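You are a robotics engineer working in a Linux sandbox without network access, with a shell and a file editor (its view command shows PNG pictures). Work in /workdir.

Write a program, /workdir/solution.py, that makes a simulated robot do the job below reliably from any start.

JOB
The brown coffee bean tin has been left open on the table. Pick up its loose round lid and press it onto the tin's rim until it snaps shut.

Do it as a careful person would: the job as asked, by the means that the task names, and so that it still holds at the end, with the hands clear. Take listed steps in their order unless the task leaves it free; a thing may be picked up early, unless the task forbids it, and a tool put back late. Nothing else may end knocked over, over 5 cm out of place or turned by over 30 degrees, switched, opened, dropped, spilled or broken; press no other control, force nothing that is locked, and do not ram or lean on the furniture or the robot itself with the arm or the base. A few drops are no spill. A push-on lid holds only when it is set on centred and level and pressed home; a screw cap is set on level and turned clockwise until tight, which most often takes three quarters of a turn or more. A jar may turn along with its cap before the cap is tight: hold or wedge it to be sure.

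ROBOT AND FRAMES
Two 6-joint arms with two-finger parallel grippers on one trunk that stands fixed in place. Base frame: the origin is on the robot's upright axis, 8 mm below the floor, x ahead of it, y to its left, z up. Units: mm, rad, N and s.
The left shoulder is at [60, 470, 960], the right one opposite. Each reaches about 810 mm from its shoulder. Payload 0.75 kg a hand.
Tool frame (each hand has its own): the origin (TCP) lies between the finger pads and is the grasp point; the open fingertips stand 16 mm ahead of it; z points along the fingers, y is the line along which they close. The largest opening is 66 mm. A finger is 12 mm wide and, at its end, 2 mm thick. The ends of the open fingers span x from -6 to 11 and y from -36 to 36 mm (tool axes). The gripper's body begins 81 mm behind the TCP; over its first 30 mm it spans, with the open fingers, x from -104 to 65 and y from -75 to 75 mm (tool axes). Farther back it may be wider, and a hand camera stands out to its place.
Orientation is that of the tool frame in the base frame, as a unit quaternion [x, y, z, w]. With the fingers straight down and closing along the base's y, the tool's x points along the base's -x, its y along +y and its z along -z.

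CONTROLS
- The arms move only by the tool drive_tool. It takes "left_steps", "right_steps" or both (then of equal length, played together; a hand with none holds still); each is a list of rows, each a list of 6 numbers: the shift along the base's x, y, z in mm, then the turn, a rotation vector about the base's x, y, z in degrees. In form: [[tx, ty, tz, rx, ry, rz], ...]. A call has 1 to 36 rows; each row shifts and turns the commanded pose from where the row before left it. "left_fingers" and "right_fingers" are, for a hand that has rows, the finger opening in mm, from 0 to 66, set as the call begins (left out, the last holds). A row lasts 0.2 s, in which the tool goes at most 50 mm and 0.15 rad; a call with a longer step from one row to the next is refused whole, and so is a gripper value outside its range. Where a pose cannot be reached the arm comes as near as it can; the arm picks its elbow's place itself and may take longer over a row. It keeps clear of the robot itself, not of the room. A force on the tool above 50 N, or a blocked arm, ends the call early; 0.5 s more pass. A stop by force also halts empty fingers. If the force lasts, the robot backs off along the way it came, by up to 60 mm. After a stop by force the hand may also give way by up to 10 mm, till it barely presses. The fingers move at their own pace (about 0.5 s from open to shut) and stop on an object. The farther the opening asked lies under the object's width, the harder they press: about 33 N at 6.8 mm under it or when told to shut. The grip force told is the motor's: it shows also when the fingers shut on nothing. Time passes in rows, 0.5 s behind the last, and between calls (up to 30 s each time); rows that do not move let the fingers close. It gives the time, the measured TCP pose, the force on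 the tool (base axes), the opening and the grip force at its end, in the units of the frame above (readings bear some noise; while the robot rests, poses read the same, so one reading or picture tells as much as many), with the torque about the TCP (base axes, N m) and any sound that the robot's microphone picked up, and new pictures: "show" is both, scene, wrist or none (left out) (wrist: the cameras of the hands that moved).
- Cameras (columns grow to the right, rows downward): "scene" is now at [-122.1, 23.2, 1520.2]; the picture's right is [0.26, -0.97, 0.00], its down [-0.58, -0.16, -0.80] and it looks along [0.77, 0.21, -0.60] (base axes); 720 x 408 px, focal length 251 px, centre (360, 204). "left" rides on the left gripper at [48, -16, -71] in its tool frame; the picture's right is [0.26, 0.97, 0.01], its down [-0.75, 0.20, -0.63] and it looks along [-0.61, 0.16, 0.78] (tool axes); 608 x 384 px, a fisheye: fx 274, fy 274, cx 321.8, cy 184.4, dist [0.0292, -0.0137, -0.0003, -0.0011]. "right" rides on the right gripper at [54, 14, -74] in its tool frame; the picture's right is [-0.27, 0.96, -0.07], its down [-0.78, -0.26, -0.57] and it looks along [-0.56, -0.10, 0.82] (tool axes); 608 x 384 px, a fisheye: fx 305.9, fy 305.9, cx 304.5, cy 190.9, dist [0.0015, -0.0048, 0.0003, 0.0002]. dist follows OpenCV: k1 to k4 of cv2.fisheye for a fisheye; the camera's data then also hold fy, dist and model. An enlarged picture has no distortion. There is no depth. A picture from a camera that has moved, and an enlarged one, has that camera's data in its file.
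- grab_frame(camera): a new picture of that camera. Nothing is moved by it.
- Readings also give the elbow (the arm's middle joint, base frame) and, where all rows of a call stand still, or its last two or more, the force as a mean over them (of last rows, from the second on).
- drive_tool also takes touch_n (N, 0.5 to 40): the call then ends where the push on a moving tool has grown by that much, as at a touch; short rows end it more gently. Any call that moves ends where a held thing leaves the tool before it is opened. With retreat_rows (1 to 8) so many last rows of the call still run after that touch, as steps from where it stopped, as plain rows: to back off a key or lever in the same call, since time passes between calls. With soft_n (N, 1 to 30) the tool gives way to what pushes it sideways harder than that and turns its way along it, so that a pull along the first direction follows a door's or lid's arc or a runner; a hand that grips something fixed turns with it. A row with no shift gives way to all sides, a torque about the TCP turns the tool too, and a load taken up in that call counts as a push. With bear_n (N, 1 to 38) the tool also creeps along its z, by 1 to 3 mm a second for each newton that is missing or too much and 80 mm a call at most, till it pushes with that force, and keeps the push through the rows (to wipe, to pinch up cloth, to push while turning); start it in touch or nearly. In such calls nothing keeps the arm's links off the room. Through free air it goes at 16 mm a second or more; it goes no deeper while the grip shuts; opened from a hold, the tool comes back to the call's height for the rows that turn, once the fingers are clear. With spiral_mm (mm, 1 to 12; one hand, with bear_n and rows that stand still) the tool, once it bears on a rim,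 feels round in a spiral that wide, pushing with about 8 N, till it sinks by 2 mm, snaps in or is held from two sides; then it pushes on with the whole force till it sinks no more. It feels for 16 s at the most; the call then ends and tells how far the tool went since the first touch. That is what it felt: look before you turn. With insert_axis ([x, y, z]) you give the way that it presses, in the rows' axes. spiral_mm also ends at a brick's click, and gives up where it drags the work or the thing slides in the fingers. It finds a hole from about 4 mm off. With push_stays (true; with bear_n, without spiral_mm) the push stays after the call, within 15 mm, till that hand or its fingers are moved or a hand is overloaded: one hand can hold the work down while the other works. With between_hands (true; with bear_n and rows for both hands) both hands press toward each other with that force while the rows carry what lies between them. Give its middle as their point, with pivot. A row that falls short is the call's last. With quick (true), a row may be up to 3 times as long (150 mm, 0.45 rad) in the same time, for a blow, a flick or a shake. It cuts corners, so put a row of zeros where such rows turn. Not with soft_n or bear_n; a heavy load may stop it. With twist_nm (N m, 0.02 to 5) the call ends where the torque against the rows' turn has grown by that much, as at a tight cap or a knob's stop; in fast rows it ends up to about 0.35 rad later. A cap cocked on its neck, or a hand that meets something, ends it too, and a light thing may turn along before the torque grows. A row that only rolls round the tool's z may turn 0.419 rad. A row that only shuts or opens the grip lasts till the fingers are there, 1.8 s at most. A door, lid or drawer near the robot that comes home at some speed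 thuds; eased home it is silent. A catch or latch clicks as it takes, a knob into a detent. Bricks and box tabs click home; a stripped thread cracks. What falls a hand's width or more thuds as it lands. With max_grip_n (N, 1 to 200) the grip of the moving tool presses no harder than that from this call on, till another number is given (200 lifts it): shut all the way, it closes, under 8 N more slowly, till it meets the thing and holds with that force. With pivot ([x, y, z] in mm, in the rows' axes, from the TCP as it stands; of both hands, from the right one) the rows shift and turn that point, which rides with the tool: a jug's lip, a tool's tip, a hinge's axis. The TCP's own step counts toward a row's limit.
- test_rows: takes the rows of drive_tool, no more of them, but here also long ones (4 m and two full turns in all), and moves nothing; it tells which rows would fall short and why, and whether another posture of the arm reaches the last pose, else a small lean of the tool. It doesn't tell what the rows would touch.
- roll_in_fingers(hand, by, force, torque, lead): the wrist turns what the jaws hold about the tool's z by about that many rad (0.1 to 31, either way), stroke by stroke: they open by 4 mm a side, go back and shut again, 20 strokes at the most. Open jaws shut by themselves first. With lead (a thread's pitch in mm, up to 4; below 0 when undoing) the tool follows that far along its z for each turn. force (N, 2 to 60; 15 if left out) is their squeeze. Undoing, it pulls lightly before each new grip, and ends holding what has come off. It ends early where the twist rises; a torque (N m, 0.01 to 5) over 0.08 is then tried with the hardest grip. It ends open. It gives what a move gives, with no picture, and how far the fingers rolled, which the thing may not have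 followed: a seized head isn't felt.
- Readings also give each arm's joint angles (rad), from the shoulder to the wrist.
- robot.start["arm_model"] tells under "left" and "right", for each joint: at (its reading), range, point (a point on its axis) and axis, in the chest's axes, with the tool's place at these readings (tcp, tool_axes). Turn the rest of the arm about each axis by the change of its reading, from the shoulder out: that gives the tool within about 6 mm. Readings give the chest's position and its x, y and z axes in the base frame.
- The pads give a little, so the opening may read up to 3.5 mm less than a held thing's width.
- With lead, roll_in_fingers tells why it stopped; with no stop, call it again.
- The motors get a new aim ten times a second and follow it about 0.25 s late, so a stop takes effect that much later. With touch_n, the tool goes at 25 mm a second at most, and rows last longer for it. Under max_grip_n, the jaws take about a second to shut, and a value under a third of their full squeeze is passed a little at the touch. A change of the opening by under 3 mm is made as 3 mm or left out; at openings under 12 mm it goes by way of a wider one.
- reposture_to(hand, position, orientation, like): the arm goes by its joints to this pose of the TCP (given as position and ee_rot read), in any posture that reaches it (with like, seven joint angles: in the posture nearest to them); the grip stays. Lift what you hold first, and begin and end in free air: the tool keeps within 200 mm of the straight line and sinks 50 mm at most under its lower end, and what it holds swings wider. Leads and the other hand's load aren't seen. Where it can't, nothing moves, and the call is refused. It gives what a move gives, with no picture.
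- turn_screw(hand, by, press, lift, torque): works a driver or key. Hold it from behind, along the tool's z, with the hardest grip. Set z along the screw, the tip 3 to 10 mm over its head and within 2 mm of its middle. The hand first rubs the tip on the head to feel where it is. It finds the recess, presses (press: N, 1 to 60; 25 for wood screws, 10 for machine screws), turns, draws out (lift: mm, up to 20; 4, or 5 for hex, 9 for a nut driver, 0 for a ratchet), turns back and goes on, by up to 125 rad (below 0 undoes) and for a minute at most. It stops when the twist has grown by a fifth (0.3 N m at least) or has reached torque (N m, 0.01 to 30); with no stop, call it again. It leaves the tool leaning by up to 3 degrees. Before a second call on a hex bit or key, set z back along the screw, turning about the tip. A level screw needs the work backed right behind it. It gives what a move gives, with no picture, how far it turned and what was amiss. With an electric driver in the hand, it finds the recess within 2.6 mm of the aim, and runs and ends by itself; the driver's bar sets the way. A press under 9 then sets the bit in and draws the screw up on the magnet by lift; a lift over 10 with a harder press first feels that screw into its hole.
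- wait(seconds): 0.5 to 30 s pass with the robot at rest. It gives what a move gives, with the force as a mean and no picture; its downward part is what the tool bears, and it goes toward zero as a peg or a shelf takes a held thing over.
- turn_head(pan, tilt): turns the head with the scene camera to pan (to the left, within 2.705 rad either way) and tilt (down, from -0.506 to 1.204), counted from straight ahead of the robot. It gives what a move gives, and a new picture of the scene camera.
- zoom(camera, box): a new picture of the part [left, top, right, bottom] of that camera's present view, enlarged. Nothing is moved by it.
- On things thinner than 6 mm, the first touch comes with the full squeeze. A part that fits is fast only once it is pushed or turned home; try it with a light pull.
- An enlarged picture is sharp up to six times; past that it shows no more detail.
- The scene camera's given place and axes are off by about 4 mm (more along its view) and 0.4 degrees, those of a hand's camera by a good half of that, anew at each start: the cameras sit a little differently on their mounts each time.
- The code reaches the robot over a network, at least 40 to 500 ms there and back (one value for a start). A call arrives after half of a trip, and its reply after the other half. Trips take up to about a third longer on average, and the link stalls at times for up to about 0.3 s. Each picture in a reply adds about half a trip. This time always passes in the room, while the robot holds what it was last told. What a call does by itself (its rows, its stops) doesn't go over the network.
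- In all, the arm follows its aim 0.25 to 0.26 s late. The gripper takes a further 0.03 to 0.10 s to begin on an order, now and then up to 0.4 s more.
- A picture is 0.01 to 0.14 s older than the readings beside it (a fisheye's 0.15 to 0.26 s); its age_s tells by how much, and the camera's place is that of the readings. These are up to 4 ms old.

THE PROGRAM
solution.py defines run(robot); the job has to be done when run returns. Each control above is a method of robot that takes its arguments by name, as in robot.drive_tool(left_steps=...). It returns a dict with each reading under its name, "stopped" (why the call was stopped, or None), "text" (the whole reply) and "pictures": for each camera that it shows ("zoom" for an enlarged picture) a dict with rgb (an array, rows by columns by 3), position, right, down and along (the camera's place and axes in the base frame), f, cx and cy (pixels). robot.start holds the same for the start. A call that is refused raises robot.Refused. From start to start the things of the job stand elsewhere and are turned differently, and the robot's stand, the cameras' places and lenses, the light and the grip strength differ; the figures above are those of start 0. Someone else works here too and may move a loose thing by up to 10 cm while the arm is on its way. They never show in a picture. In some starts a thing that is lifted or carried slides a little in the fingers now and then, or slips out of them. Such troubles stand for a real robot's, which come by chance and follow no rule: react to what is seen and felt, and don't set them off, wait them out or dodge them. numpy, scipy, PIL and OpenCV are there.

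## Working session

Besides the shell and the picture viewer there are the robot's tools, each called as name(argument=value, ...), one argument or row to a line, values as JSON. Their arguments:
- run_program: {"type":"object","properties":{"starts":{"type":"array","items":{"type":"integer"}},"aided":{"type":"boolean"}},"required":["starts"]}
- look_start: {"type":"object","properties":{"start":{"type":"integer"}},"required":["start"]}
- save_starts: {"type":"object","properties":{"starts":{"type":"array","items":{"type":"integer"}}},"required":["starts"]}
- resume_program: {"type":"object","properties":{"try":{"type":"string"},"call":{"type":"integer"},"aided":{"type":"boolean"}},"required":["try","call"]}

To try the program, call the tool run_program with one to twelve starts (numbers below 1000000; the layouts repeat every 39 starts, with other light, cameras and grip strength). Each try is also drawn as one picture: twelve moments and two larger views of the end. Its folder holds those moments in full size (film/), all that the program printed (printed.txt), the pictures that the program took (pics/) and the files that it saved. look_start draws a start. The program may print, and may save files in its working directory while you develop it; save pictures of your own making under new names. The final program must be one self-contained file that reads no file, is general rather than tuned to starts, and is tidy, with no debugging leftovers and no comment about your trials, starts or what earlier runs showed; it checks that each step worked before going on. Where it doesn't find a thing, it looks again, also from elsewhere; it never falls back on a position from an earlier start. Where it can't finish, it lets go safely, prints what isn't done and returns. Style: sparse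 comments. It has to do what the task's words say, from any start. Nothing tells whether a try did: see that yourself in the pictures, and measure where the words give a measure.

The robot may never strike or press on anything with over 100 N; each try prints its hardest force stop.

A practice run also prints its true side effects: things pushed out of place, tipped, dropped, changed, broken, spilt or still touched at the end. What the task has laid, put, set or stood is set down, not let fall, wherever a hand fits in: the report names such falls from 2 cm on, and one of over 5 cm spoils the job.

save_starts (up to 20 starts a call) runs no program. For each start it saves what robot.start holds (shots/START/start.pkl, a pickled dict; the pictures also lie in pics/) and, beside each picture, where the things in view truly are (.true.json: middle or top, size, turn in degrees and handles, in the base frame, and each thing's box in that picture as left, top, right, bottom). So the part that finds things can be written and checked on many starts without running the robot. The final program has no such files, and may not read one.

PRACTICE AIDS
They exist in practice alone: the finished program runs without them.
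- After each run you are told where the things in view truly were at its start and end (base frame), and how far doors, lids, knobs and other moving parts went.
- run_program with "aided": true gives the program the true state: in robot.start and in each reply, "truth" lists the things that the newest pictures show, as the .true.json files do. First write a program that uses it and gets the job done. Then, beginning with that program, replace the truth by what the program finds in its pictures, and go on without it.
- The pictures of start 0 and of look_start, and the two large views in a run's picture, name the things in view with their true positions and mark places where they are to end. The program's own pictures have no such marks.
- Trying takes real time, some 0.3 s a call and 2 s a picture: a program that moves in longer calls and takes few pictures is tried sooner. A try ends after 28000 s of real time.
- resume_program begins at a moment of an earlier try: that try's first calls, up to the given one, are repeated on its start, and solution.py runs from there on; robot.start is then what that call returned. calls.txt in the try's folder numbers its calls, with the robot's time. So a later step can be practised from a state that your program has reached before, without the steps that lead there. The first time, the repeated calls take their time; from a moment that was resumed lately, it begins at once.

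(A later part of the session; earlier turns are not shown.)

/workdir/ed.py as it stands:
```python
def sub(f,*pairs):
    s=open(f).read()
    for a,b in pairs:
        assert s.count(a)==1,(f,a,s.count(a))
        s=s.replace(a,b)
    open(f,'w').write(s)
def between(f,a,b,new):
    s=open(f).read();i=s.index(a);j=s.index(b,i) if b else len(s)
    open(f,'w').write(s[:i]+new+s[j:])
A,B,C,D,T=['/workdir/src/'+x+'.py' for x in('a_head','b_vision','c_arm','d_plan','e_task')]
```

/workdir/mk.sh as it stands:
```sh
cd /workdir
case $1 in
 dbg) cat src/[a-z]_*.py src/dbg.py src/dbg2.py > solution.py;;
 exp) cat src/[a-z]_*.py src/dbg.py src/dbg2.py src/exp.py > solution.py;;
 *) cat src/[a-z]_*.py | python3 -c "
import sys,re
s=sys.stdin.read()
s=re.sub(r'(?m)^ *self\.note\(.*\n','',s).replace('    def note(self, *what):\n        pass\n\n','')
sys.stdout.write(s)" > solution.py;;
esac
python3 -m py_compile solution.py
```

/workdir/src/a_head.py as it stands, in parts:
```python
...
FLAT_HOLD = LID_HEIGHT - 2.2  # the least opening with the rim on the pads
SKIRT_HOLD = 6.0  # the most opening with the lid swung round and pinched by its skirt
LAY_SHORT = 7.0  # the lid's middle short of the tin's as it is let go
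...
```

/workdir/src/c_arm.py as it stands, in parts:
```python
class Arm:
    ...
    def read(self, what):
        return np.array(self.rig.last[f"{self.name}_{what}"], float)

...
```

```bash
cd /workdir && cat src/c_arm.py src/d_plan.py; ls runs | tail -20; cat runs/063*/log.txt | cut -c1-220 | tail
```

```text
class Arm:
    """One arm: its kinematics, and moves that make up for the sag and friction of its joints."""

    STIFFNESS = np.array([300.0, 185.0, 330.0, 190.0, 190.0, 190.0]) * 1000
    ZERO_ERROR = np.array([0.7, 0.7, 0.7, 2.5, 2.5, 2.5]) * DEG
    LEVEL_WRIST = np.array([0, 0, 2, 0, -1, np.pi / 2])
    FINGER = np.array([[2, 2, 10, 6], [0, 8, -10, 12], [0, 22, -40, 24], [0, 15, -70, 22]], float)
    PALM = np.array([[0, 55, -93, 25], [0, -55, -93, 25], [0, 0, -93, 30], [-82, 0, -115, 32], [-45, 0, -115, 25],
                     [0, 0, -135, 35], [0, 0, -170, 32], [0, 0, -200, 40]], float)

    def __init__(self, rig, name):
        self.rig, self.name = rig, name
        self.sign = 1 if name == "right" else -1
        model = rig.last["arm_model"][name]
        points = np.array(model["point"]) + rig.last["chest position"]
        self.shoulder = points[1]
        upper = points[3] - points[1]
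        self.upper, self.fore = norm(upper), norm(points[5] - points[3])
        self.hand = norm(np.array(model["tcp"]) - model["point"][5])
        self.crank = np.arctan2(upper @ heading(self.sign * model["at"][0]), upper[2]) - model["at"][1]
        self.range = np.delete(model["range"], 2, axis=0)
        self.zero, self.lean, self.bias, self.push = np.zeros(6), np.zeros(6), np.zeros((2, 6)), np.zeros(3)
        self.rest = self.solve(self.shoulder + [250, 0, 130], np.diag([-1.0, 1, -1]))
        self.level_zero = np.zeros(6)
        self.load = None
        self.lens_support = -1.0
        self.mount_camera(View(rig.last["pictures"][name]))
        self.guess_aim()

    def mount_camera(self, view):
        """The camera's pose on the hand, set right by the open fingers that show in its picture."""
        p, R = self.read_pose()
        fingers = fit(view, Fingers(p, R, self.opening), 2.5)
        if fingers.support > self.lens_support:
            self.lens_support = fingers.support
            self.lens = Body((view.p - (fingers.p if fingers.support > 0.75 else p)) @ R, R.T @ view.R)

    def guess_aim(self):
        self.goal, self.aim_known = self.q, False
        self.aim = self.pose(self.q - self.zero + self.band(self.q).mean(0))

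    def calibrate(self, seen, known):
        """Shift the joints' zeros till a thing that the hand's camera saw is about where it is known to be."""
        q, p, R = self.q, self.p, self.R

        def carried(change):
            new_p, new_R = self.pose(q + change)
            return seen.moved(new_p - p, rotvec(new_R @ R.T), p)

        def miss(change):
            body = carried(change)
            return np.r_[(body.p - known.p) / 3, (body.axis - known.axis) / DEG, change / self.ZERO_ERROR]

        change = least_squares(miss, np.zeros(6)).x
        self.set_zero(self.zero + change)
        return carried(change)

    def set_zero(self, zero):
        self.zero, self.goal = zero, self.goal + zero - self.zero

    def read(self, what):
        return np.array(self.rig.last[f"{self.name}_{what}"], float)

    def read_pose(self):
        return self.read("position"), Rotation.from_quat(self.read("ee_rot")).as_matrix()

    @property
    def q(self):
        rounded = np.delete(self.read("joint angles"), 2)
        exact = self.solve(*self.read_pose(), rounded, room=-0.1)
        return self.zero + (rounded if exact is None or norm(exact - rounded) > 0.05 else exact)

    @property
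    def p(self):
        return self.pose(self.q)[0]

    @property
    def R(self):
        return self.pose(self.q)[1]

    @property
    def opening(self):
        return float(self.read("grip_width"))

    def solve(self, p, R, near=None, room=0.1):
        """Joint angles that reach a pose with some room to their limits, or None."""
        w = p - self.hand * R[:, 2] - self.shoulder
        d = norm(w)
        if not 150 < d < self.upper + self.fore - max(200 * room, 0.1):
            return None
        rise = np.arcsin(w[2] / d)
        upper = rise + np.arccos((self.upper ** 2 + d * d - self.fore ** 2) / (2 * self.upper * d))
        fore = rise - np.arccos((self.fore ** 2 + d * d - self.upper ** 2) / (2 * self.fore * d))
        lift = np.pi / 2 - upper - self.crank
        M = Rotation.from_euler("ZY", [bearing(w), -fore]).as_matrix().T @ (R[:, ::-1] * [1, 1, -1])
        found = [np.array([self.sign * bearing(w), lift, np.pi / 2 - fore - lift,
                           self.sign * np.arctan2(s * M[1, 0], -s * M[2, 0]), s * np.arccos(np.clip(M[0, 0], -1, 1)),
                           self.sign * np.arctan2(s * M[0, 1], s * M[0, 2])]) for s in (1, -1)]
        q = min(found, key=lambda q: abs(q[3]) if near is None else norm(q - near))
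        return q if np.minimum(q - self.range[:, 0], self.range[:, 1] - q).min() > room else None

    def chain(self, q):
        """Elbow, wrist and tool axes."""
        s = self.sign
        lift = q[1] + self.crank
        elbow = self.shoulder + self.upper * (heading(s * q[0]) * np.sin(lift) + UP * np.cos(lift))
        F = Rotation.from_euler("ZY", [s * q[0], q[1] + q[2] - np.pi / 2]).as_matrix()
        M = F @ Rotation.from_euler("XYX", [s * q[3], q[4], s * q[5]]).as_matrix()
        return elbow, elbow + self.fore * F[:, 0], M[:, ::-1] * [-1, 1, 1]

    def pose(self, q):
        _, wrist, R = self.chain(q)
        return wrist + self.hand * R[:, 2], R

    def balls(self, q, opening):
        """Centres and radii of balls that fill the arm; the first four are the ends of the fingers."""
        elbow, wrist, R = self.chain(q)
        fingers = (self.FINGER + [0, opening / 2, 0, 0])[:, None] * [[1, 1, 1, 1], [1, -1, 1, 1]]
        hand = np.vstack([fingers.reshape(-1, 4), self.PALM, [*self.lens.place(-8 * UP), 18]])
        links = np.vstack([np.linspace(elbow, wrist, 6, endpoint=False), np.linspace(self.shoulder, elbow, 6)])
        centres = wrist + (hand[:, :3] + self.hand * UP) @ R.T
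        return np.vstack([centres, links]), np.r_[hand[:, 3], np.full(len(links), 40.0)]

    def band(self, q):
        """How far the command leads each joint while it turns backward, and while it turns forward."""
        elbow = np.sin(q[1] + q[2]) + 0.25 * np.sin(q[1] + q[2] + q[4])
        shoulder = 1.8 * np.sin(q[1] + self.crank) + elbow
        return self.bias + 1e-3 * np.array([[-2.3, -10 - 16.3 * shoulder, 5 - 18 * elbow, -6, -5, -6],
                                            [2.3, 8 - 6.2 * shoulder, 9 - 7 * elbow, 6, 3, 6]])

    def strain(self, q, force):
        """The lead of the joints that makes the fingertips push with a force."""
        if not np.any(force):
            return 0.0
        tips = np.array([p + TIP * R[:, 2] for p, R in map(self.pose, q + 1e-4 * np.eye(7, 6, -1))])
        return (tips[1:] - tips[0]) / 1e-4 @ force / self.STIFFNESS

    def drive(self, rows, fingers=None, **options):
        if fingers is not None:
            options[f"{self.name}_fingers"] = float(fingers)
        reply = self.rig.call("drive_tool", **{f"{self.name}_steps": np.asarray(rows, float).tolist()}, **options)
        if reply["stopped"] or "out of reach" in reply["text"] or "would meet" in reply["text"]:
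            self.guess_aim()
            raise Setback(f"the {self.name} arm stopped short ({reply['stopped'] or 'out of reach'})")

    def follow(self, path, push=(0, 0, 0), free=True, **options):
        """Lead the joints along a path, ending with a push. The first row takes up the slack."""
        origin = self.q
        path = np.vstack([origin, path])
        steps = np.diff(path, axis=0)
        turning = np.abs(steps).sum(0) > 8e-4
        pushes = np.linspace(self.push if np.any(push) else push, push, len(path))
        rows, aim = [], self.aim
        for q, step, force in zip(path, np.vstack([steps[:1], steps]), pushes):
            self.lean = np.where(turning & (step != 0), np.sign(step), self.lean)
            low, high = self.band(q)
            p, R = self.pose(q - self.zero + low + (high - low) * (self.lean + 1) / 2 + self.strain(q, force))
            shift, turn = p - aim[0], rotvec(R @ aim[1].T)
            parts = int(max(norm(shift) / 49, norm(turn) / 0.145)) + 1
            rows += [np.r_[shift, turn / DEG] / parts] * parts
            aim = p, R
        self.aim, self.goal, self.push = aim, path[-1], np.array(push, float)
        rows.append(np.zeros(6))
        for first in range(0, len(rows), 36):
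            self.drive(rows[first:first + 36], **options)
        if free and not np.any(push):
            moved = (self.q - origin) * self.lean > 0.004
            lag = np.clip(self.goal - self.q, -0.012, 0.012)
            self.bias[(self.lean > 0).astype(int), range(6)] += 0.5 * moved * lag

    def line(self, q, p, R, step):
        """Joint path of a straight move."""
        path = [q]
        p0, R0 = self.pose(path[0])
        turn = rotvec(R @ R0.T)
        count = int(max(norm(p - p0) / step, norm(turn) / 0.05)) + 1
        for share in np.arange(1, count + 1) / count:
            q = self.solve(p0 + share * (p - p0), rot(share * turn) @ R0, path[-1], room=0.03)
            if q is None or np.abs(q - path[-1]).max() > 0.6:
                raise Setback(f"the {self.name} arm can't reach")
            path.append(q)
        return path[1:]

    def go(self, places, R=None, step=10.0, **options):
        path = [self.q]
        for p in np.atleast_2d(places):
            path += self.line(path[-1], p, self.pose(self.goal)[1] if R is None else R, step)
        self.follow(path[1:], **options)

    def shift(self, move, **options):
        self.go(self.pose(self.goal)[0] + move, **options)

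    def settle(self):
        """A move by the joints leaves no doubt about the pose that the arm is told."""
        p, R = self.pose(self.goal - self.zero + self.band(self.goal).mean(0))
        self.rig.call("reposture_to", hand=self.name, position=p.tolist(),
                      orientation=Rotation.from_matrix(R).as_quat().tolist(), like=np.insert(self.goal, 2, 0).tolist())
        self.aim, self.aim_known, self.bias = (p, R), True, np.zeros((2, 6))

    def grip(self, opening, rows=1, **options):
        self.drive(np.zeros((rows, 6)), opening, **options)


class Rig:
    """The robot with its newest readings and its cameras."""

    def __init__(self, robot):
        self.robot = robot
        self.last = dict(robot.start)
        self.sounds = []
        self.arms = Arm(self, "left"), Arm(self, "right")
        self.head = self.pan = None

    def call(self, name, **arguments):
        try:
            reply = getattr(self.robot, name)(**arguments)
        except self.robot.Refused as refusal:
            for arm in self.arms:
                arm.guess_aim()
            raise Setback(f"{name} was refused: {refusal}")
        self.last.update(reply)
        self.sounds += [line for line in reply["text"].splitlines() if line.startswith("heard")]
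        return reply

    @property
    def snapped(self):
        return any("snap" in sound for sound in self.sounds)

    def wide_view(self, pan):
        if pan != self.pan:
            self.head, self.pan = View(self.call("turn_head", pan=pan, tilt=0.86)["pictures"]["scene"]), pan
        return self.scene_view(WORKSPACE @ rot(1.3 * pan * UP).T)

    def scene_view(self, points, margin=0, hide_loads=True):
        """An enlarged picture from the head around the points, blind where the arms are."""
        pixels = self.head.project(points)
        low = np.clip(pixels.min(0) - margin, 0, self.head.size - 40)
        high = np.clip(pixels.max(0) + margin, low + 40, self.head.size)
        view = View(self.call("zoom", camera="scene", box=[*low.tolist(), *high.tolist()])["pictures"]["zoom"])
        for arm in self.arms:
            for centre, radius in zip(*arm.balls(arm.q, arm.opening)):
                view.blind |= view.cover(centre + (radius + 8) * CIRCLE[::4] @ view.R.T)
            if arm.load and hide_loads:
                view.blind |= arm.load.held_at(arm.p, arm.R).cover(view, 15)
        return view

    def hand_picture(self, arm):
        return View(self.call("grab_frame", camera=arm.name)["pictures"][arm.name])

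    def hand_view(self, arm):
        """A picture from a hand's camera, blind where the fingers are and outside the lens's circle."""
        view = self.hand_picture(arm)
        view.p, view.R = arm.p + arm.R @ arm.lens.p, arm.R @ arm.lens.R
        view.blind = view.all_rays @ view.R[:, 2] < np.cos(FISHEYE_FIELD)
        view.blind |= Fingers(arm.p, arm.R, arm.opening).cover(view, 4)
        return view


def cheapest(options, assess):
    """The best of some (cost, option) pairs. assess gives an option's further cost and its outcome."""
    best = (np.inf, None)
    for cost, option in sorted(options, key=lambda pair: pair[0]):
        if cost >= best[0]:
            break
        further, outcome = assess(*option)
        if cost + further < best[0]:
            best = (cost + further, outcome)
    return best


class Scene:
    """Where things are, and how the arms can get at them."""

    def __init__(self, arms):
        self.arms = arms
        self.tin = self.lid = self.edge = None
        self.others = []
        self.slippery = self.upturned = False
        self.setbacks = 0

    def room(self, points, tin=True, table=True):
        """Distance from the points to the robot's stand, the table and what stands on it."""
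        gaps = [(points[:, 0] - STAND_FRONT, points[:, 2] - STAND_TOP)]
        if table and self.edge:
            gaps.append((-self.edge.depth(points), points[:, 2] - self.edge.p[2]))
        for drum in self.others + [self.tin] * bool(tin and self.tin):
            gaps.append((norm(flat(points - drum.p)) - drum.radius, points[:, 2] - drum.p[2]))
        return np.min([np.hypot(np.maximum(a, 0), np.maximum(b, 0)) + np.minimum(np.maximum(a, b), 0)
                       for a, b in gaps], axis=0)

    def clearance(self, arm, q, opening, **touching):
        """The arm's least room; the fingertips may come near what touching switches off."""
        centres, radii = arm.balls(q, opening)
        room = np.r_[self.room(centres[:4], **touching), self.room(centres[4:])] - radii
        if arm.load and not touching:
            room = np.r_[room, self.room(arm.load.held_at(*arm.pose(q)).hull()[::6])]
        return room.min()

    def hardship(self, arm, places, R, opening, near=None, **touching):
        """The cost of working at these places with one attitude, and the posture for the first."""
        postures = []
        for p in places:
            postures.append(arm.solve(p, R, postures[0] if postures else near))
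            if postures[-1] is None or np.abs(postures[-1] - postures[0]).max() > 1.3:
                return np.inf, None
        room = min(self.clearance(arm, q, opening, **touching) for q in postures)
        bend = min(abs(q[4]) for q in postures)
        stretch = max(norm(arm.chain(q)[1] - arm.shoulder) for q in postures) - (arm.upper + arm.fore)
        if room < 6:
            return np.inf, None
        cost = 0.1 * max(0, 32 - room) ** 2 + 150 * max(0, 0.35 - bend) + 0.2 * max(0, stretch + 60)
        # Chance grows with the setbacks in a row, so that a plan that fails is not made over and over.
        return cost + RANDOM.uniform(0, 40 * np.clip(self.setbacks - 1, 0, 4)), postures[0]

    def plan_touch(self, middles, offsets, **touching):
        """How to set shut fingers on the lid at these places: the cost, and the arm, posture and offset."""
        def assess(arm, R, offset):
            places = [middle + offset - TIP * R[:, 2] + height * UP for height in (HOVER, 0) for middle in middles]
            cost, q = self.hardship(arm, places, R, 0, **touching)
            return cost, (arm, q, offset)

        # Flat fingers reach farther; the hand then rolls its camera up, to keep a knuckle off the lid.
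        slants = [(75, 0), (65, 0), (55, 0), (48, 0), (55, 60), (48, 60), (40, 60), (32, 60)]
        options = []
        for arm, side, (dip, roll), skew in product(self.arms, (1, -1), slants, (0, 20, -20, 40, -40)):
            reach = flat(np.mean(middles, axis=0) - arm.shoulder)
            R = attitude(bearing(reach) + skew * DEG, dip * DEG, side) @ rot(side * roll * DEG * UP)
            cost = 0.02 * (75 - dip) ** 2 + 0.3 * roll + 0.1 * abs(skew) + 0.01 * norm(reach)
            cost += 4 * (1 - R[:, 0] @ self.edge.inward)
            options += [(cost + 0.2 * norm(offset - offsets[0]), (arm, R, offset)) for offset in offsets]
        return cheapest(options, assess)

    def near_side(self):
        """The way from the lid toward the nearer shoulder."""
        return unit(flat(min((arm.shoulder - self.lid.p for arm in self.arms), key=norm)))

    def plan_slide(self, spot):
        """The cost of sliding the lid, and the arm, posture and offset; the offset is None for a push from behind."""
        offsets = [HOLD_BACK * self.edge.inward + aside * self.edge.along for aside in (0, 26, -26)]
        if self.edge.depth(spot) > self.lid.radius:
            offsets.append(30 * self.near_side())
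        way = np.linspace(self.lid.p, spot, 3)
        cost, plan = self.plan_touch(way, offsets, table=False)
        if not self.slippery:
            return cost, plan
        behind = way - (self.lid.radius + 24) * unit(spot - self.lid.p) - 5 * UP
        pushing, push = self.plan_touch([way[0], *behind], [0 * UP], table=False)
        return (pushing, (*push[:2], None)) if push else (cost + 200, plan)

    def grasp_places(self, lid, R):
        """Where the tool looks from afar and from near, gets ready, slips over the rim, grips, and lifts to."""
        skew = np.clip(bearing(R[:, 2] @ self.edge.R), -25 * DEG, 25 * DEG)
        inward = heading(bearing(self.edge.inward) + skew)
        rim = lid.p - lid.radius * inward - lid.height / 2 * UP + (BITE - TIP - 8 * R[2, 2]) * R[:, 2] - 2 * R[:, 0]
        # The lower finger raises the near side till the lid lies along the fingers.
        slant = np.arctan(R[:, 1] @ inward / R[2, 1]) - 2 * DEG
        rise = 2 * lid.radius * (np.sin(slant) * UP + (1 - np.cos(slant)) * inward) + 6 * slant * inward
        around, grip = rim + 0.15 * rise, rim + rise
        ready = around - 10 * unit(flat(R[:, 2])) - 10 * inward
        return ready + 50 * UP - 10 * inward, ready + 25 * UP, ready, around, grip, grip + 30 * UP + 25 * inward

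    def plan_grasp(self, spots):
        """The best of some (cost, place) pairs for the lid to be taken at, with the arm and its posture, or None."""
        def assess(arm, spot, R):
            places = self.grasp_places(self.lid.moved(spot - self.lid.p), R)
            cost, q = self.hardship(arm, places, R, JAWS_READY, arm.LEVEL_WRIST, table=False)
            lifted = spot + flat(places[5] - places[3])
            return cost + 5 * max(0, self.lid.radius + 15 - self.room(lifted[None], table=False)[0]), (spot, arm, q)

        options = []
        for arm in self.arms:
            placing = self.plan_lay(arm, -arm.sign if self.upturned else arm.sign)[0]
            for (cost, spot), skew, dip in product(spots, range(-72, 73, 6), (8, 12, 16, 20, 24)):
                R = attitude(bearing(self.edge.inward) + skew * DEG, dip * DEG, arm.sign)
                options.append((cost + placing + 0.003 * skew ** 2 + 0.06 * (dip - 8) ** 2, (arm, spot, R)))
        return cheapest(options, assess)[1]

    def slide_spots(self, depth):
        """Places so far inside the table's edge that the lid can be slid to in a straight line, with their costs."""
        lid, edge = self.lid, self.edge
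        nearest = lid.p - (edge.depth(lid.p) - depth) * edge.inward
        spots = []
        for aside in range(-200, 201, 25):
            spot = nearest + aside * edge.along
            room = self.room(np.linspace(lid.p, spot, 20), table=False) - lid.radius
            if room.min() > min(12, room[0] - 1):
                spots.append((self.plan_slide(spot)[0] + 0.08 * abs(aside), spot))
        return [(cost, spot) for cost, spot in spots if cost < np.inf]

    def next_spot(self):
        """Where to slide the lid: to the edge, or else nearer to it, or sideways past what is in the way."""
        plan = self.plan_grasp(self.slide_spots(LEDGE))
        if plan:
            return plan[0]
        depth = self.edge.depth(self.lid.p)
        spots = [spot for _, spot in self.slide_spots(max(depth - 50, 60)) or self.slide_spots(max(depth, 60))]
        expect(spots, "the lid is out of reach")
        return max(spots, key=lambda spot: min(abs((spot - self.tin.p) @ self.edge.along), 130) - 0.1 * norm(spot))

    def plan_lay(self, arm, side):
        """How to lay the lid on the rim: the cost, and the posture to look from and the attitude to lay it with."""
        def assess(R):
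            ahead = unit(flat(R[:, 2]))
            beside = self.tin.p - (self.tin.radius + 16) * ahead
            working = self.hardship(arm, [beside, beside - 35 * ahead], R, 40, arm.LEVEL_WRIST, tin=False)[0]
            dipped = attitude(bearing(ahead), 6 * DEG, side)
            looking, q = self.hardship(arm, [beside + 80 * UP - 10 * ahead], dipped, 12, arm.LEVEL_WRIST)
            return working + looking, (q, R)

        straight = bearing(self.tin.p - arm.shoulder)
        return cheapest([(0.002 * skew ** 2 + 10 * (dip + 9), [attitude(straight + skew * DEG, dip * DEG, side)])
                         for skew, dip in product(range(-80, 81, 10), (-9, -6, -3, 0))], assess)

    def plan_press(self):
        """The arm, posture and offset to press with; a lid too far off is pressed short of its middle."""
        middle = flat(self.tin.p - self.lid.p) / 2
        for short in (0, 12, 24):
            plan = self.plan_touch([self.lid.p], [middle + short * self.near_side()], tin=False)[1]
            if plan:
                return plan
        raise Setback("the tin is out of reach")

    def route(self, arm, goal, opening):
        """A joint path to the goal that keeps clear, by way of raised postures if need be."""
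        def escapes(q):
            p, R = arm.pose(q)
            ways = [(arm.solve(p - back * unit(flat(R[:, 2])) + up * UP, R, q, room=0.05))
                    for back, up in ((0, 60), (0, 150), (60, 30), (60, 130), (30, 230), (140, 160))]
            return [[]] + [[way] for way in ways if way is not None]

        def assess(*stops):
            path = [start]
            for stop in stops:
                span = max(norm(arm.pose(stop)[0] - arm.pose(path[-1])[0]) / 32, np.abs(stop - path[-1]).max() / 0.1)
                path += list(np.linspace(path[-1], stop, int(span) + 2)[1:])
            tips = np.array([arm.pose(q)[0] for q in path])
            room = np.array([self.clearance(arm, q, opening) for q in path])
            wanted = np.minimum(*(room[end] + 0.15 * norm(tips - tips[end]) for end in (0, -1))).clip(max=40)
            return max(0, (wanted - room).max() - 3) ** 2, path[1:]

        start = arm.q
        ways = [out + back + [goal] for out, back in product(escapes(start), escapes(goal))]
        return cheapest([(np.abs(np.diff([start] + way, axis=0)).sum(), way) for way in ways], assess)[1]
048_start3040
049_start3009
049_start3015
049_start3018
049_start3026
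049_start3029
049_start3030
049_start3040
052_start3026
053_start3026
054_start3009
055_start3026
056_start3026
057_start3009
058_start3009
059_start3009
060_start3026
061_start3026
062_start3040
063_start3040
#7 survey 0.00 [511.7 -79.8 826.7] 0.97 None None [420.1 216.9 829.7] || lid[478, -94, 959]/68 tin[508, -73, 775]/0
#7 droop r p[466.4 -118.2 996.6] err[-0.8 -0.8 -10.1] F[-2 -1 -8] w6.9 |  || lid[478, -94, 959]/68 tin[508, -73, 775]/0
```

```bash
cd /workdir && python3 - <<'E'
from ed import *
s=open(A).read()
if 'SKIRT_HOLD = 6.0' in s: sub(A,('SKIRT_HOLD = 6.0','SKIRT_HOLD = 8.0'))
E
grep -n SKIRT_HOLD src/*.py; sh mk.sh exp
```

```text
src/a_head.py:33:SKIRT_HOLD = 8.0  # the most opening with the lid swung round and pinched by its skirt
src/e_task.py:256:        if arm.opening < SKIRT_HOLD:
src/e_task.py:284:        if arm.opening < (FLAT_HOLD if self.regrips < 3 else SKIRT_HOLD):
```

resume_program(
  try="049_start3040",
  call=57,
  aided=true,
)

```text
start 3040: the program ran to its end; ended at 302 s after 92 calls; force stops 0; side effects: none; picture: runs/064_start3040/film.png
truly, at the start (base frame, mm): kenya bean tin middle [509.0, -73.0, 775.0], turned 29.0 degrees; lid middle [416.0, 222.0, 831.0], turned 11.0 degrees; brazil bean tin middle [416.0, 222.0, 775.0], turned 11.0 degrees; lid middle [425.0, 14.0, 723.0], turned 18.0 degrees
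truly, at the end (base frame, mm): kenya bean tin middle [512.0, -69.0, 775.0], turned 29.0 degrees; lid middle [416.0, 222.0, 831.0], turned 11.0 degrees; brazil bean tin middle [416.0, 222.0, 775.0], turned 11.0 degrees
done
```

```bash
cd /workdir && cut -c1-230 runs/064*/log.txt | grep -v force | head -70
```

```text
#7 survey 0.00 [511.7 -79.8 826.7] 0.95 None None [420.1 216.9 829.7] || lid[478, -94, 959]/68 tin[508, -73, 775]/0
#7 droop r p[466.4 -118.2 996.6] err[-0.8 -0.8 -10.1] F[-2 -1 -8] w6.9 |  || lid[478, -94, 959]/68 tin[508, -73, 775]/0
#11 SETBACK the lid hung askew in the fingers || lid[422, -13, 738]/160 tin[508, -73, 775]/0
#14 on tin [-12.6 6.2 6.8] [-2.4 7.9 56.7] 0.56 1.00 0.90 || lid[422, -13, 738]/160 tin[508, -73, 775]/0
#14 survey 0.00 [511.7 -79.8 826.7] 0.97 [428.5 -16.2 721.0] 54.65 [418.1 214.7 829.7] || lid[422, -13, 738]/160 tin[508, -73, 775]/0
#14 lens r p[310.5 -469.7 1089.9] err[0.5 0.4 -0.1] F[13  1  5] w15.8 | 0.38 [50.3 8.9 -70.7] || lid[422, -13, 738]/160 tin[508, -73, 775]/0
#16 lens r p[410.1 -136.7 916.1] err[-1.8 -1.3 -0.6] F[-12 -13   0] w65.7 | 0.98 [49.9 9.6 -73.9] || lid[422, -13, 738]/160 tin[508, -73, 775]/0
#17 lens l p[309.6 468.0 1089.0] err[0.0 -0.1 0.0] F[ 2 -1  2] w0.0 | 0.50 [48.6 -18.1 -73.2] || lid[422, -13, 738]/160 tin[508, -73, 775]/0
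#19 lens l p[179.2 75.8 917.7] err[1.1 0.1 1.0] F[-3 13  0] w65.7 | 0.91 [50.2 -17.7 -75.8] || lid[422, -13, 738]/160 tin[508, -73, 775]/0
#23 sight l p[413.2 14.0 819.2] err[-1.9 0.9 -0.3] F[-10  14   4] w0.0 | lid 14 [-5.3 8.5 8.2] [2.1 0.2 57.3] 0.89 0.78 || lid[422, -13, 738]/160 tin[508, -73, 775]/0
#25 sight l p[412.1 17.2 774.3] err[-2.4 2.0 -2.2] F[ 0 -2  5] w0.0 | lid 4 [-0.1 1.5 0.0] [0.6 0.8 57.3] 0.92 0.66 || lid[422, -13, 738]/160 tin[508, -73, 775]/0
#25 slide l p[412.1 17.2 774.3] err[-2.4 2.0 -2.2] F[ 0 -2  5] w0.0 | 54.46 54.65 1.00 [-24.6 -27.2 -0.0] [0.4 0.9 0.1 -1.1 -2.5 -0.9] 75.00 || lid[422, -13, 738]/160 tin[508, -73, 775]/0
#29 touch l p[413.5 17.6 730.5] err[-0.9 1.0 0.1] F[-9 12 10] w0.0 | [-0.9 1.0 -6.0] || lid[424, -10, 723]/180 tin[508, -73, 775]/0
#34 sight l p[390.7 -10.3 776.7] err[0.7 0.1 0.2] F[ 7 -8 -9] w0.0 | lid 6 [6.5 1.1 -0.3] [-0.2 0.6 57.3] 0.93 0.70 || lid[406, -35, 723]/180 tin[508, -73, 775]/0
#34 after l p[390.7 -10.3 776.7] err[0.7 0.1 0.2] F[ 7 -8 -9] w0.0 | 23.07 || lid[406, -35, 723]/180 tin[508, -73, 775]/0
#38 on tin [-12.6 6.2 6.8] [-2.4 7.9 56.7] 0.56 1.00 0.90 || lid[406, -35, 723]/180 tin[508, -73, 775]/0
#38 survey 0.00 [511.8 -79.9 826.7] 0.95 [410.3 -42.8 720.7] 22.04 [420.5 217.4 829.7] || lid[406, -35, 723]/180 tin[508, -73, 775]/0
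#41 confirm [0.5 0.7 -0.0] 0.97 1.00 || lid[406, -35, 723]/180 tin[508, -73, 775]/0
#42 sight r p[367.9 -116.4 767.5] err[-2.6 -0.9 -1.2] F[-3 -5 10] w31.7 | lid 14 [4.3 4.3 1.6] [1.3 1.0 57.3] 0.98 0.74 || lid[406, -35, 723]/180 tin[508, -73, 775]/0
#44 sight r p[374.9 -108.3 741.0] err[-1.9 -3.5 -3.6] F[-5 -5 12] w31.7 | lid 3 [-0.2 -0.2 -1.0] [0.6 0.8 57.3] 0.95 0.80 || lid[406, -35, 723]/180 tin[508, -73, 775]/0
#44 near r p[374.2 -109.5 741.2] err[-1.9 -3.5 -3.6] F[-5 -5 12] w31.7 | 12.00 12.00 [0.4 0.8 0.7] [-0.2 0.7 0.7 -0.3 -2.1 -1.1] || lid[406, -35, 723]/180 tin[508, -73, 775]/0
#46 around r p[384.7 -91.4 717.8] err[-0.1 -0.5 -2.1] F[-4 -6 11] w31.7 |  || lid[406, -35, 723]/180 tin[508, -73, 775]/0
#47 raised r p[386.2 -89.3 733.8] err[0.4 -0.3 0.5] F[  5   3 -16] w31.7 |  || lid[406, -35, 726]/177 tin[508, -73, 775]/0
#49 lifted r p[399.1 -67.8 763.7] err[0.8 -0.4 0.4] F[ -3  -5 -10] w10.9 |  || lid[420, -12, 761]/171 tin[508, -73, 775]/0
#52 confirm [-0.0 0.1 0.0] 0.92 0.74 || lid[502, -87, 908]/8 tin[508, -73, 775]/0
#53 sight r p[461.8 -124.3 908.3] err[1.5 0.0 1.7] F[-7 -6  8] w10.9 | tin 14 [2.3 1.7 -1.0] [-0.5 1.3 57.3] 0.82 0.81 || lid[502, -87, 908]/8 tin[508, -73, 775]/0
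#55 sight r p[458.4 -118.8 867.9] err[0.0 0.7 -0.5] F[-5 -7  9] w10.9 | tin 4 [0.5 -4.9 2.1] [1.2 -0.9 57.3] 0.75 0.38 || lid[500, -78, 881]/7 tin[508, -73, 775]/0
#57 head r p[459.4 -122.0 843.2] err[-0.9 0.1 -0.2] F[-7 -5 11] w10.9 | [2.8 -2.9 -0.3] [1.4 1.9 0.3] 1.00 0.54 || lid[504, -85, 856]/6 tin[508, -73, 775]/0
#57 aim r p[459.4 -122.0 843.2] err[-0.9 0.1 -0.2] F[-7 -5 11] w10.9 | [-9.2 -7.5 24.4] [-5.4 -10.7 22.9] [2.0 -6.0 55.2] [6.9 -4.4 56.0] 4.57 || lid[504, -85, 856]/6 tin[508, -73, 775]/0
#58 over r p[455.1 -119.1 827.7] err[0.2 -0.9 0.3] F[-4 -6 10] w10.9 | -9.00 [8.3 5.6 0.0] || lid[500, -82, 841]/7 tin[508, -73, 775]/0
#59 in r p[462.1 -115.9 828.3] err[1.4 -1.6 0.9] F[-7 -5  9] w10.9 |  || lid[507, -79, 842]/7 tin[508, -73, 775]/0
#61 open r p[458.0 -116.1 826.5] err[-0.4 0.1 -0.9] F[  6   7 -15] w39.9 |  || lid[508, -77, 836]/9 tin[510, -71, 775]/0
#65 on tin [0.1 -5.7 7.3] [0.3 -8.5 56.7] 0.98 1.00 0.05 || lid[508, -77, 836]/9 tin[510, -71, 775]/0
#67 pushed r p[505.4 -132.4 825.4] err[0.5 -0.2 2.0] F[-2 -4 -9] w0.0 | 3 [0.3 -8.8 0.0] || lid[509, -70, 832]/0 tin[510, -71, 776]/0
#69 on tin [1.5 0.6 2.6] [0.4 0.1 57.3] 1.00 1.00 0.03 || lid[509, -71, 832]/0 tin[510, -71, 775]/0
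#72 on tin [1.3 0.6 2.8] [0.4 -0.0 57.3] 0.98 1.00 0.03 || lid[509, -71, 832]/0 tin[510, -71, 775]/0
#72 survey 0.00 [512.7 -77.8 826.7] 0.95 [514.0 -77.2 829.4] 66.01 [420.5 217.4 829.7] || lid[509, -71, 832]/0 tin[510, -71, 775]/0
#74 sight r p[513.5 -79.1 929.3] err[2.8 0.8 1.3] F[-8 -8  1] w0.0 | lid 14 [-3.9 3.2 4.0] [0.9 -1.2 57.3] 0.99 0.84 || lid[509, -71, 832]/0 tin[510, -71, 775]/0
#76 sight r p[512.2 -83.6 877.9] err[0.7 -1.8 -0.5] F[3 4 5] w0.0 | lid 4 [-0.9 -0.1 -0.1] [0.9 -0.1 57.3] 0.93 0.71 || lid[509, -71, 832]/0 tin[510, -71, 775]/0
#83 ['heard: snap']
#84 pressed r p[513.4 -82.5 846.8] err[1.3 -1.0 -0.1] F[-6 -6 25] w0.0 | 18 [1.3 -1.0 3.7] || lid[511, -70, 831]/0 tin[511, -70, 775]/0
#90 on tin [0.8 0.4 2.1] [0.3 -0.0 57.3] 1.00 1.00 0.03 || lid[512, -69, 831]/0 tin[512, -69, 775]/0
#90 survey 0.00 [515.1 -76.1 826.7] 0.94 [515.9 -75.7 828.8] 68.40 [420.5 217.4 829.7] || lid[512, -69, 831]/0 tin[512, -69, 775]/0
```

View /workdir/runs/064_start3040/film.png

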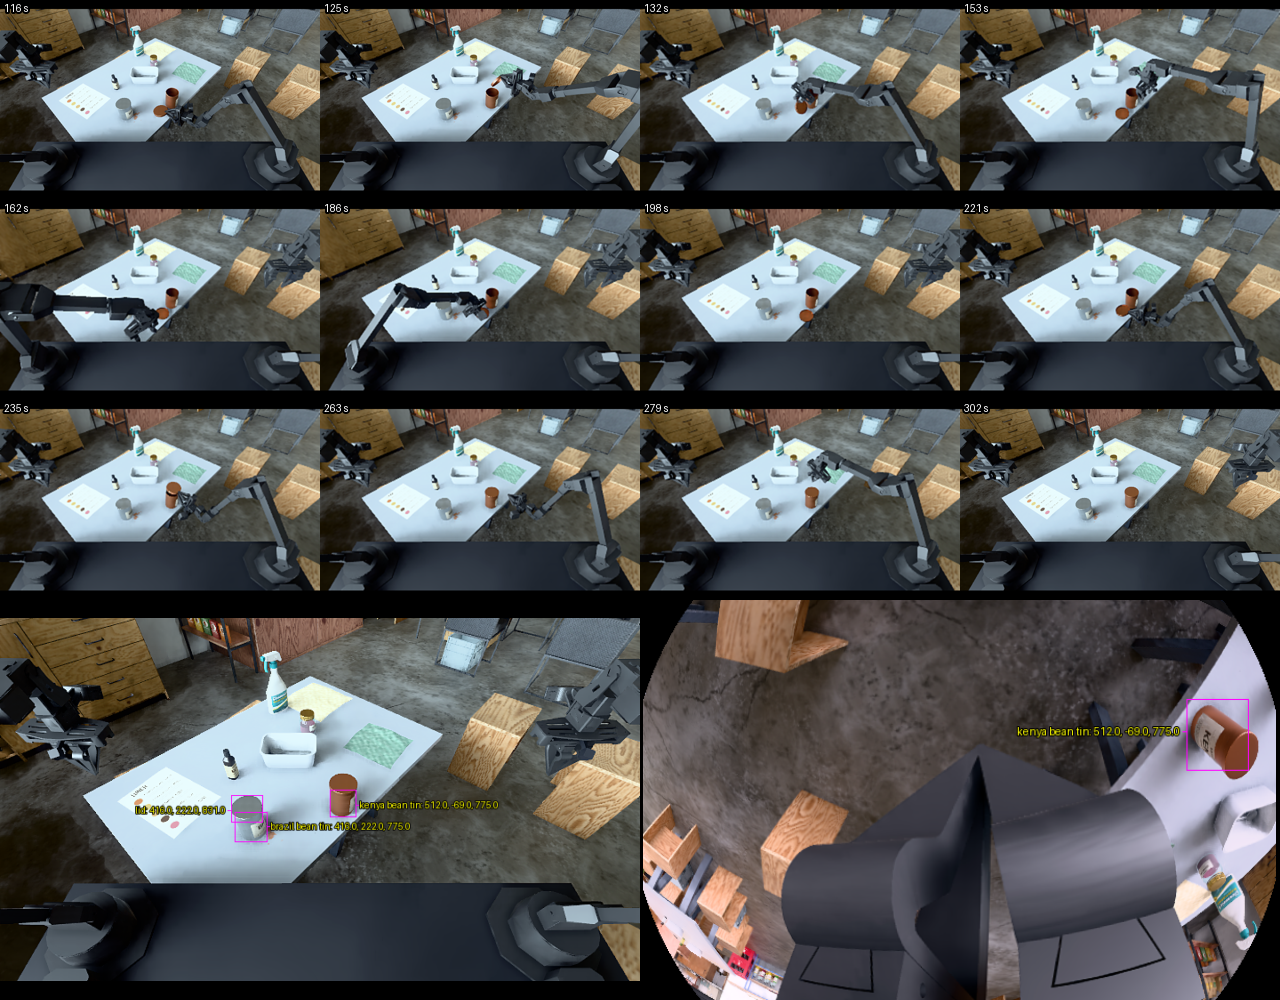

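```bash
cd /workdir && sh mk.sh dbg
```

```text
(no output)
```

run_program(
  starts=[3040,3025,3027,3009,3026,3029,12,3015,3018,3030,6001,6002],
  aided=true,
)

```text
start 3040: the program ran to its end; ended at 150 s after 80 calls; force stops 0; side effects: none; picture: runs/065_start3040/film.png
truly, at the start (base frame, mm): kenya bean tin middle [509.0, -73.0, 775.0], turned 29.0 degrees; lid middle [416.0, 222.0, 831.0], turned 11.0 degrees; brazil bean tin middle [416.0, 222.0, 775.0], turned 11.0 degrees; lid middle [425.0, 14.0, 723.0], turned 18.0 degrees
truly, at the end (base frame, mm): kenya bean tin middle [513.0, -67.0, 775.0], turned 28.0 degrees; lid middle [416.0, 222.0, 831.0], turned 11.0 degrees; brazil bean tin middle [416.0, 222.0, 775.0], turned 11.0 degrees; menu sheet middle [549.0, 541.0, 718.0], its own corners [[382.0, 471.0, 718.0], [560.0, 360.0, 718.0], [717.0, 612.0, 718.0], [539.0, 723.0, 718.0]], 100% lying open
The lid has snapped shut on the tin.

start 3025: the program ran to its end; ended at 137 s after 72 calls; force stops 0; side effects: none; picture: runs/065_start3025/film.png
truly, at the start (base frame, mm): kenya bean tin middle [554.0, -95.0, 781.0], turned -11.0 degrees; lid middle [467.0, 222.0, 837.0], turned -10.0 degrees; lid middle [420.0, 70.0, 729.0], turned -51.0 degrees; brazil bean tin middle [467.0, 222.0, 781.0], turned -10.0 degrees
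truly, at the end (base frame, mm): kenya bean tin middle [564.0, -91.0, 781.0], turned -12.0 degrees; lid middle [467.0, 222.0, 837.0], turned -10.0 degrees; brazil bean tin middle [467.0, 222.0, 781.0], turned -10.0 degrees
The lid has snapped shut on the tin.

start 3027: the program ran to its end; ended at 231 s after 120 calls; force stops 0; side effects: none; picture: runs/065_start3027/film.png
truly, at the start (base frame, mm): kenya bean tin middle [591.0, -144.0, 774.0], turned -89.0 degrees; lid middle [535.0, 47.0, 722.0], turned -63.0 degrees
truly, at the end (base frame, mm): kenya bean tin middle [619.0, -55.0, 774.0], turned -86.0 degrees
The lid has snapped shut on the tin.

start 3009: the program ran to its end; ended at 156 s after 79 calls; force stops 0; side effects: none; picture: runs/065_start3009/film.png
truly, at the start (base frame, mm): kenya bean tin middle [567.0, -196.0, 780.0], turned -19.0 degrees; lid middle [444.0, 11.0, 728.0], turned -104.0 degrees; lid middle [628.0, 220.0, 835.0], turned -124.0 degrees; table wiping cloth middle [563.0, -499.0, 723.0], its own corners [[435.0, -405.0, 723.0], [467.0, -621.0, 723.0], [685.0, -590.0, 723.0], [653.0, -374.0, 723.0]], 100% lying open; brazil bean tin middle [628.0, 220.0, 780.0], turned -124.0 degrees
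truly, at the end (base frame, mm): kenya bean tin middle [571.0, -196.0, 780.0], turned -18.0 degrees; table wiping cloth middle [563.0, -499.0, 723.0], its own corners [[435.0, -405.0, 723.0], [467.0, -621.0, 723.0], [685.0, -590.0, 723.0], [653.0, -374.0, 723.0]], 100% lying open
The lid has snapped shut on the tin.

start 3026: the program ran to its end; ended at 314 s after 134 calls; force stops 0; side effects: none; picture: runs/065_start3026/film.png
truly, at the start (base frame, mm): kenya bean tin middle [568.0, -130.0, 774.0], turned 9.0 degrees; lid middle [485.0, -25.0, 722.0], turned -102.0 degrees; lid middle [642.0, 271.0, 830.0], turned -144.0 degrees; brazil bean tin middle [642.0, 271.0, 774.0], turned -144.0 degrees
truly, at the end (base frame, mm): kenya bean tin middle [571.0, -121.0, 774.0], turned 6.0 degrees
The lid has snapped shut on the tin.

start 3029: the program ran to its end; ended at 216 s after 116 calls; force stops 0; side effects: none; picture: runs/065_start3029/film.png
truly, at the start (base frame, mm): kenya bean tin middle [606.0, -142.0, 777.0], turned -158.0 degrees; lid middle [545.0, 31.0, 725.0], turned -121.0 degrees; lid middle [665.0, 149.0, 832.0], turned -40.0 degrees; brazil bean tin middle [665.0, 149.0, 777.0], turned -40.0 degrees
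truly, at the end (base frame, mm): kenya bean tin middle [633.0, -137.0, 777.0], turned -149.0 degrees
The lid has snapped shut on the tin.

start 12: the program ran to its end; ended at 165 s after 84 calls; force stops 0; side effects: none; picture: runs/065_start12/film.png
truly, at the start (base frame, mm): kenya bean tin middle [474.0, 45.0, 770.0], turned -125.0 degrees; table wiping cloth middle [307.0, -272.0, 713.0], its own corners [[292.0, -114.0, 713.0], [152.0, -281.0, 713.0], [320.0, -423.0, 713.0], [460.0, -256.0, 713.0]], 100% lying open; lid middle [596.0, 135.0, 718.0], turned -133.0 degrees
truly, at the end (base frame, mm): kenya bean tin middle [478.0, 41.0, 770.0], turned -126.0 degrees; table wiping cloth middle [307.0, -272.0, 713.0], its own corners [[292.0, -114.0, 713.0], [152.0, -281.0, 713.0], [320.0, -423.0, 713.0], [460.0, -256.0, 713.0]], 100% lying open; lid middle [635.0, -464.0, 796.0], turned -121.0 degrees
The lid has snapped shut on the tin.

start 3015: the program ran to its end; ended at 284 s after 115 calls; force stops 0; side effects: none; picture: runs/065_start3015/film.png
truly, at the start (base frame, mm): kenya bean tin middle [474.0, 45.0, 770.0], turned -125.0 degrees; table wiping cloth middle [307.0, -272.0, 713.0], its own corners [[292.0, -114.0, 713.0], [152.0, -281.0, 713.0], [320.0, -423.0, 713.0], [460.0, -256.0, 713.0]], 100% lying open; lid middle [596.0, 135.0, 718.0], turned -133.0 degrees
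truly, at the end (base frame, mm): kenya bean tin middle [480.0, 42.0, 770.0], turned -126.0 degrees; table wiping cloth middle [307.0, -272.0, 713.0], its own corners [[292.0, -114.0, 713.0], [152.0, -281.0, 713.0], [320.0, -423.0, 713.0], [460.0, -256.0, 713.0]], 100% lying open; lid middle [634.0, -464.0, 796.0], turned -121.0 degrees
The lid has snapped shut on the tin.

start 3018: the program ran to its end; ended at 217 s after 97 calls; force stops 0; side effects: none; picture: runs/065_start3018/film.png
truly, at the start (base frame, mm): kenya bean tin middle [455.0, 48.0, 780.0], turned 138.0 degrees; lid middle [557.0, 87.0, 728.0], turned -167.0 degrees; lid middle [760.0, 155.0, 835.0], turned -92.0 degrees; table wiping cloth middle [252.0, -316.0, 722.0], its own corners [[239.0, -157.0, 723.0], [96.0, -322.0, 723.0], [262.0, -467.0, 723.0], [405.0, -302.0, 723.0]], 100% lying open; brazil bean tin middle [760.0, 155.0, 780.0], turned -92.0 degrees
truly, at the end (base frame, mm): kenya bean tin middle [464.0, 42.0, 780.0], turned 138.0 degrees; lid middle [557.0, -489.0, 806.0], turned -105.0 degrees; table wiping cloth middle [252.0, -316.0, 722.0], its own corners [[239.0, -157.0, 723.0], [96.0, -322.0, 723.0], [262.0, -467.0, 723.0], [405.0, -302.0, 723.0]], 100% lying open; onion jar middle [557.0, -489.0, 766.0], turned -105.0 degrees; spray bottle trigger middle [700.0, -593.0, 947.0], turned to -0.0 degrees (shut 0.0, open 20.0)
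truly, parts that move: spray bottle trigger turns from 0 (shut) to 20 (open) degrees: -0 at the start, -0 to -0 on the way, -0 at the end
The lid has snapped shut on the tin.

start 3030: the program ran to its end; ended at 173 s after 77 calls; force stops 0; side effects: none; picture: runs/065_start3030/film.png
truly, at the start (base frame, mm): kenya bean tin middle [589.0, -182.0, 787.0], turned -79.0 degrees; lid middle [499.0, 144.0, 735.0], turned -98.0 degrees; lid middle [644.0, 254.0, 843.0], turned -55.0 degrees; brazil bean tin middle [644.0, 254.0, 787.0], turned -55.0 degrees
truly, at the end (base frame, mm): kenya bean tin middle [597.0, -180.0, 787.0], turned -80.0 degrees
The lid has snapped shut on the tin.

start 6001: the program ran to its end; ended at 147 s after 81 calls; force stops 0; side effects: none; picture: runs/065_start6001/film.png
truly, at the start (base frame, mm): kenya bean tin middle [565.0, -108.0, 770.0], turned -59.0 degrees; lid middle [567.0, 39.0, 718.0], turned -75.0 degrees; lid middle [633.0, 263.0, 825.0], turned -126.0 degrees; brazil bean tin middle [633.0, 263.0, 770.0], turned -126.0 degrees
truly, at the end (base frame, mm): kenya bean tin middle [567.0, -106.0, 770.0], turned -59.0 degrees
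The lid has snapped shut on the tin.

start 6002: the program ran to its end; ended at 162 s after 86 calls; force stops 0; side effects: none; picture: runs/065_start6002/film.png
truly, at the start (base frame, mm): kenya bean tin middle [508.0, -103.0, 785.0], turned -178.0 degrees; lid middle [410.0, 216.0, 840.0], turned -88.0 degrees; brazil bean tin middle [410.0, 216.0, 785.0], turned -88.0 degrees; lid middle [385.0, 27.0, 733.0], turned -78.0 degrees
truly, at the end (base frame, mm): kenya bean tin middle [491.0, -46.0, 785.0], turned -178.0 degrees; lid middle [410.0, 216.0, 840.0], turned -88.0 degrees; brazil bean tin middle [410.0, 216.0, 785.0], turned -88.0 degrees; menu sheet middle [520.0, 551.0, 728.0], its own corners [[353.0, 479.0, 727.0], [532.0, 369.0, 727.0], [687.0, 623.0, 727.0], [508.0, 732.0, 727.0]], 100% lying open
The lid has snapped shut on the tin.
```

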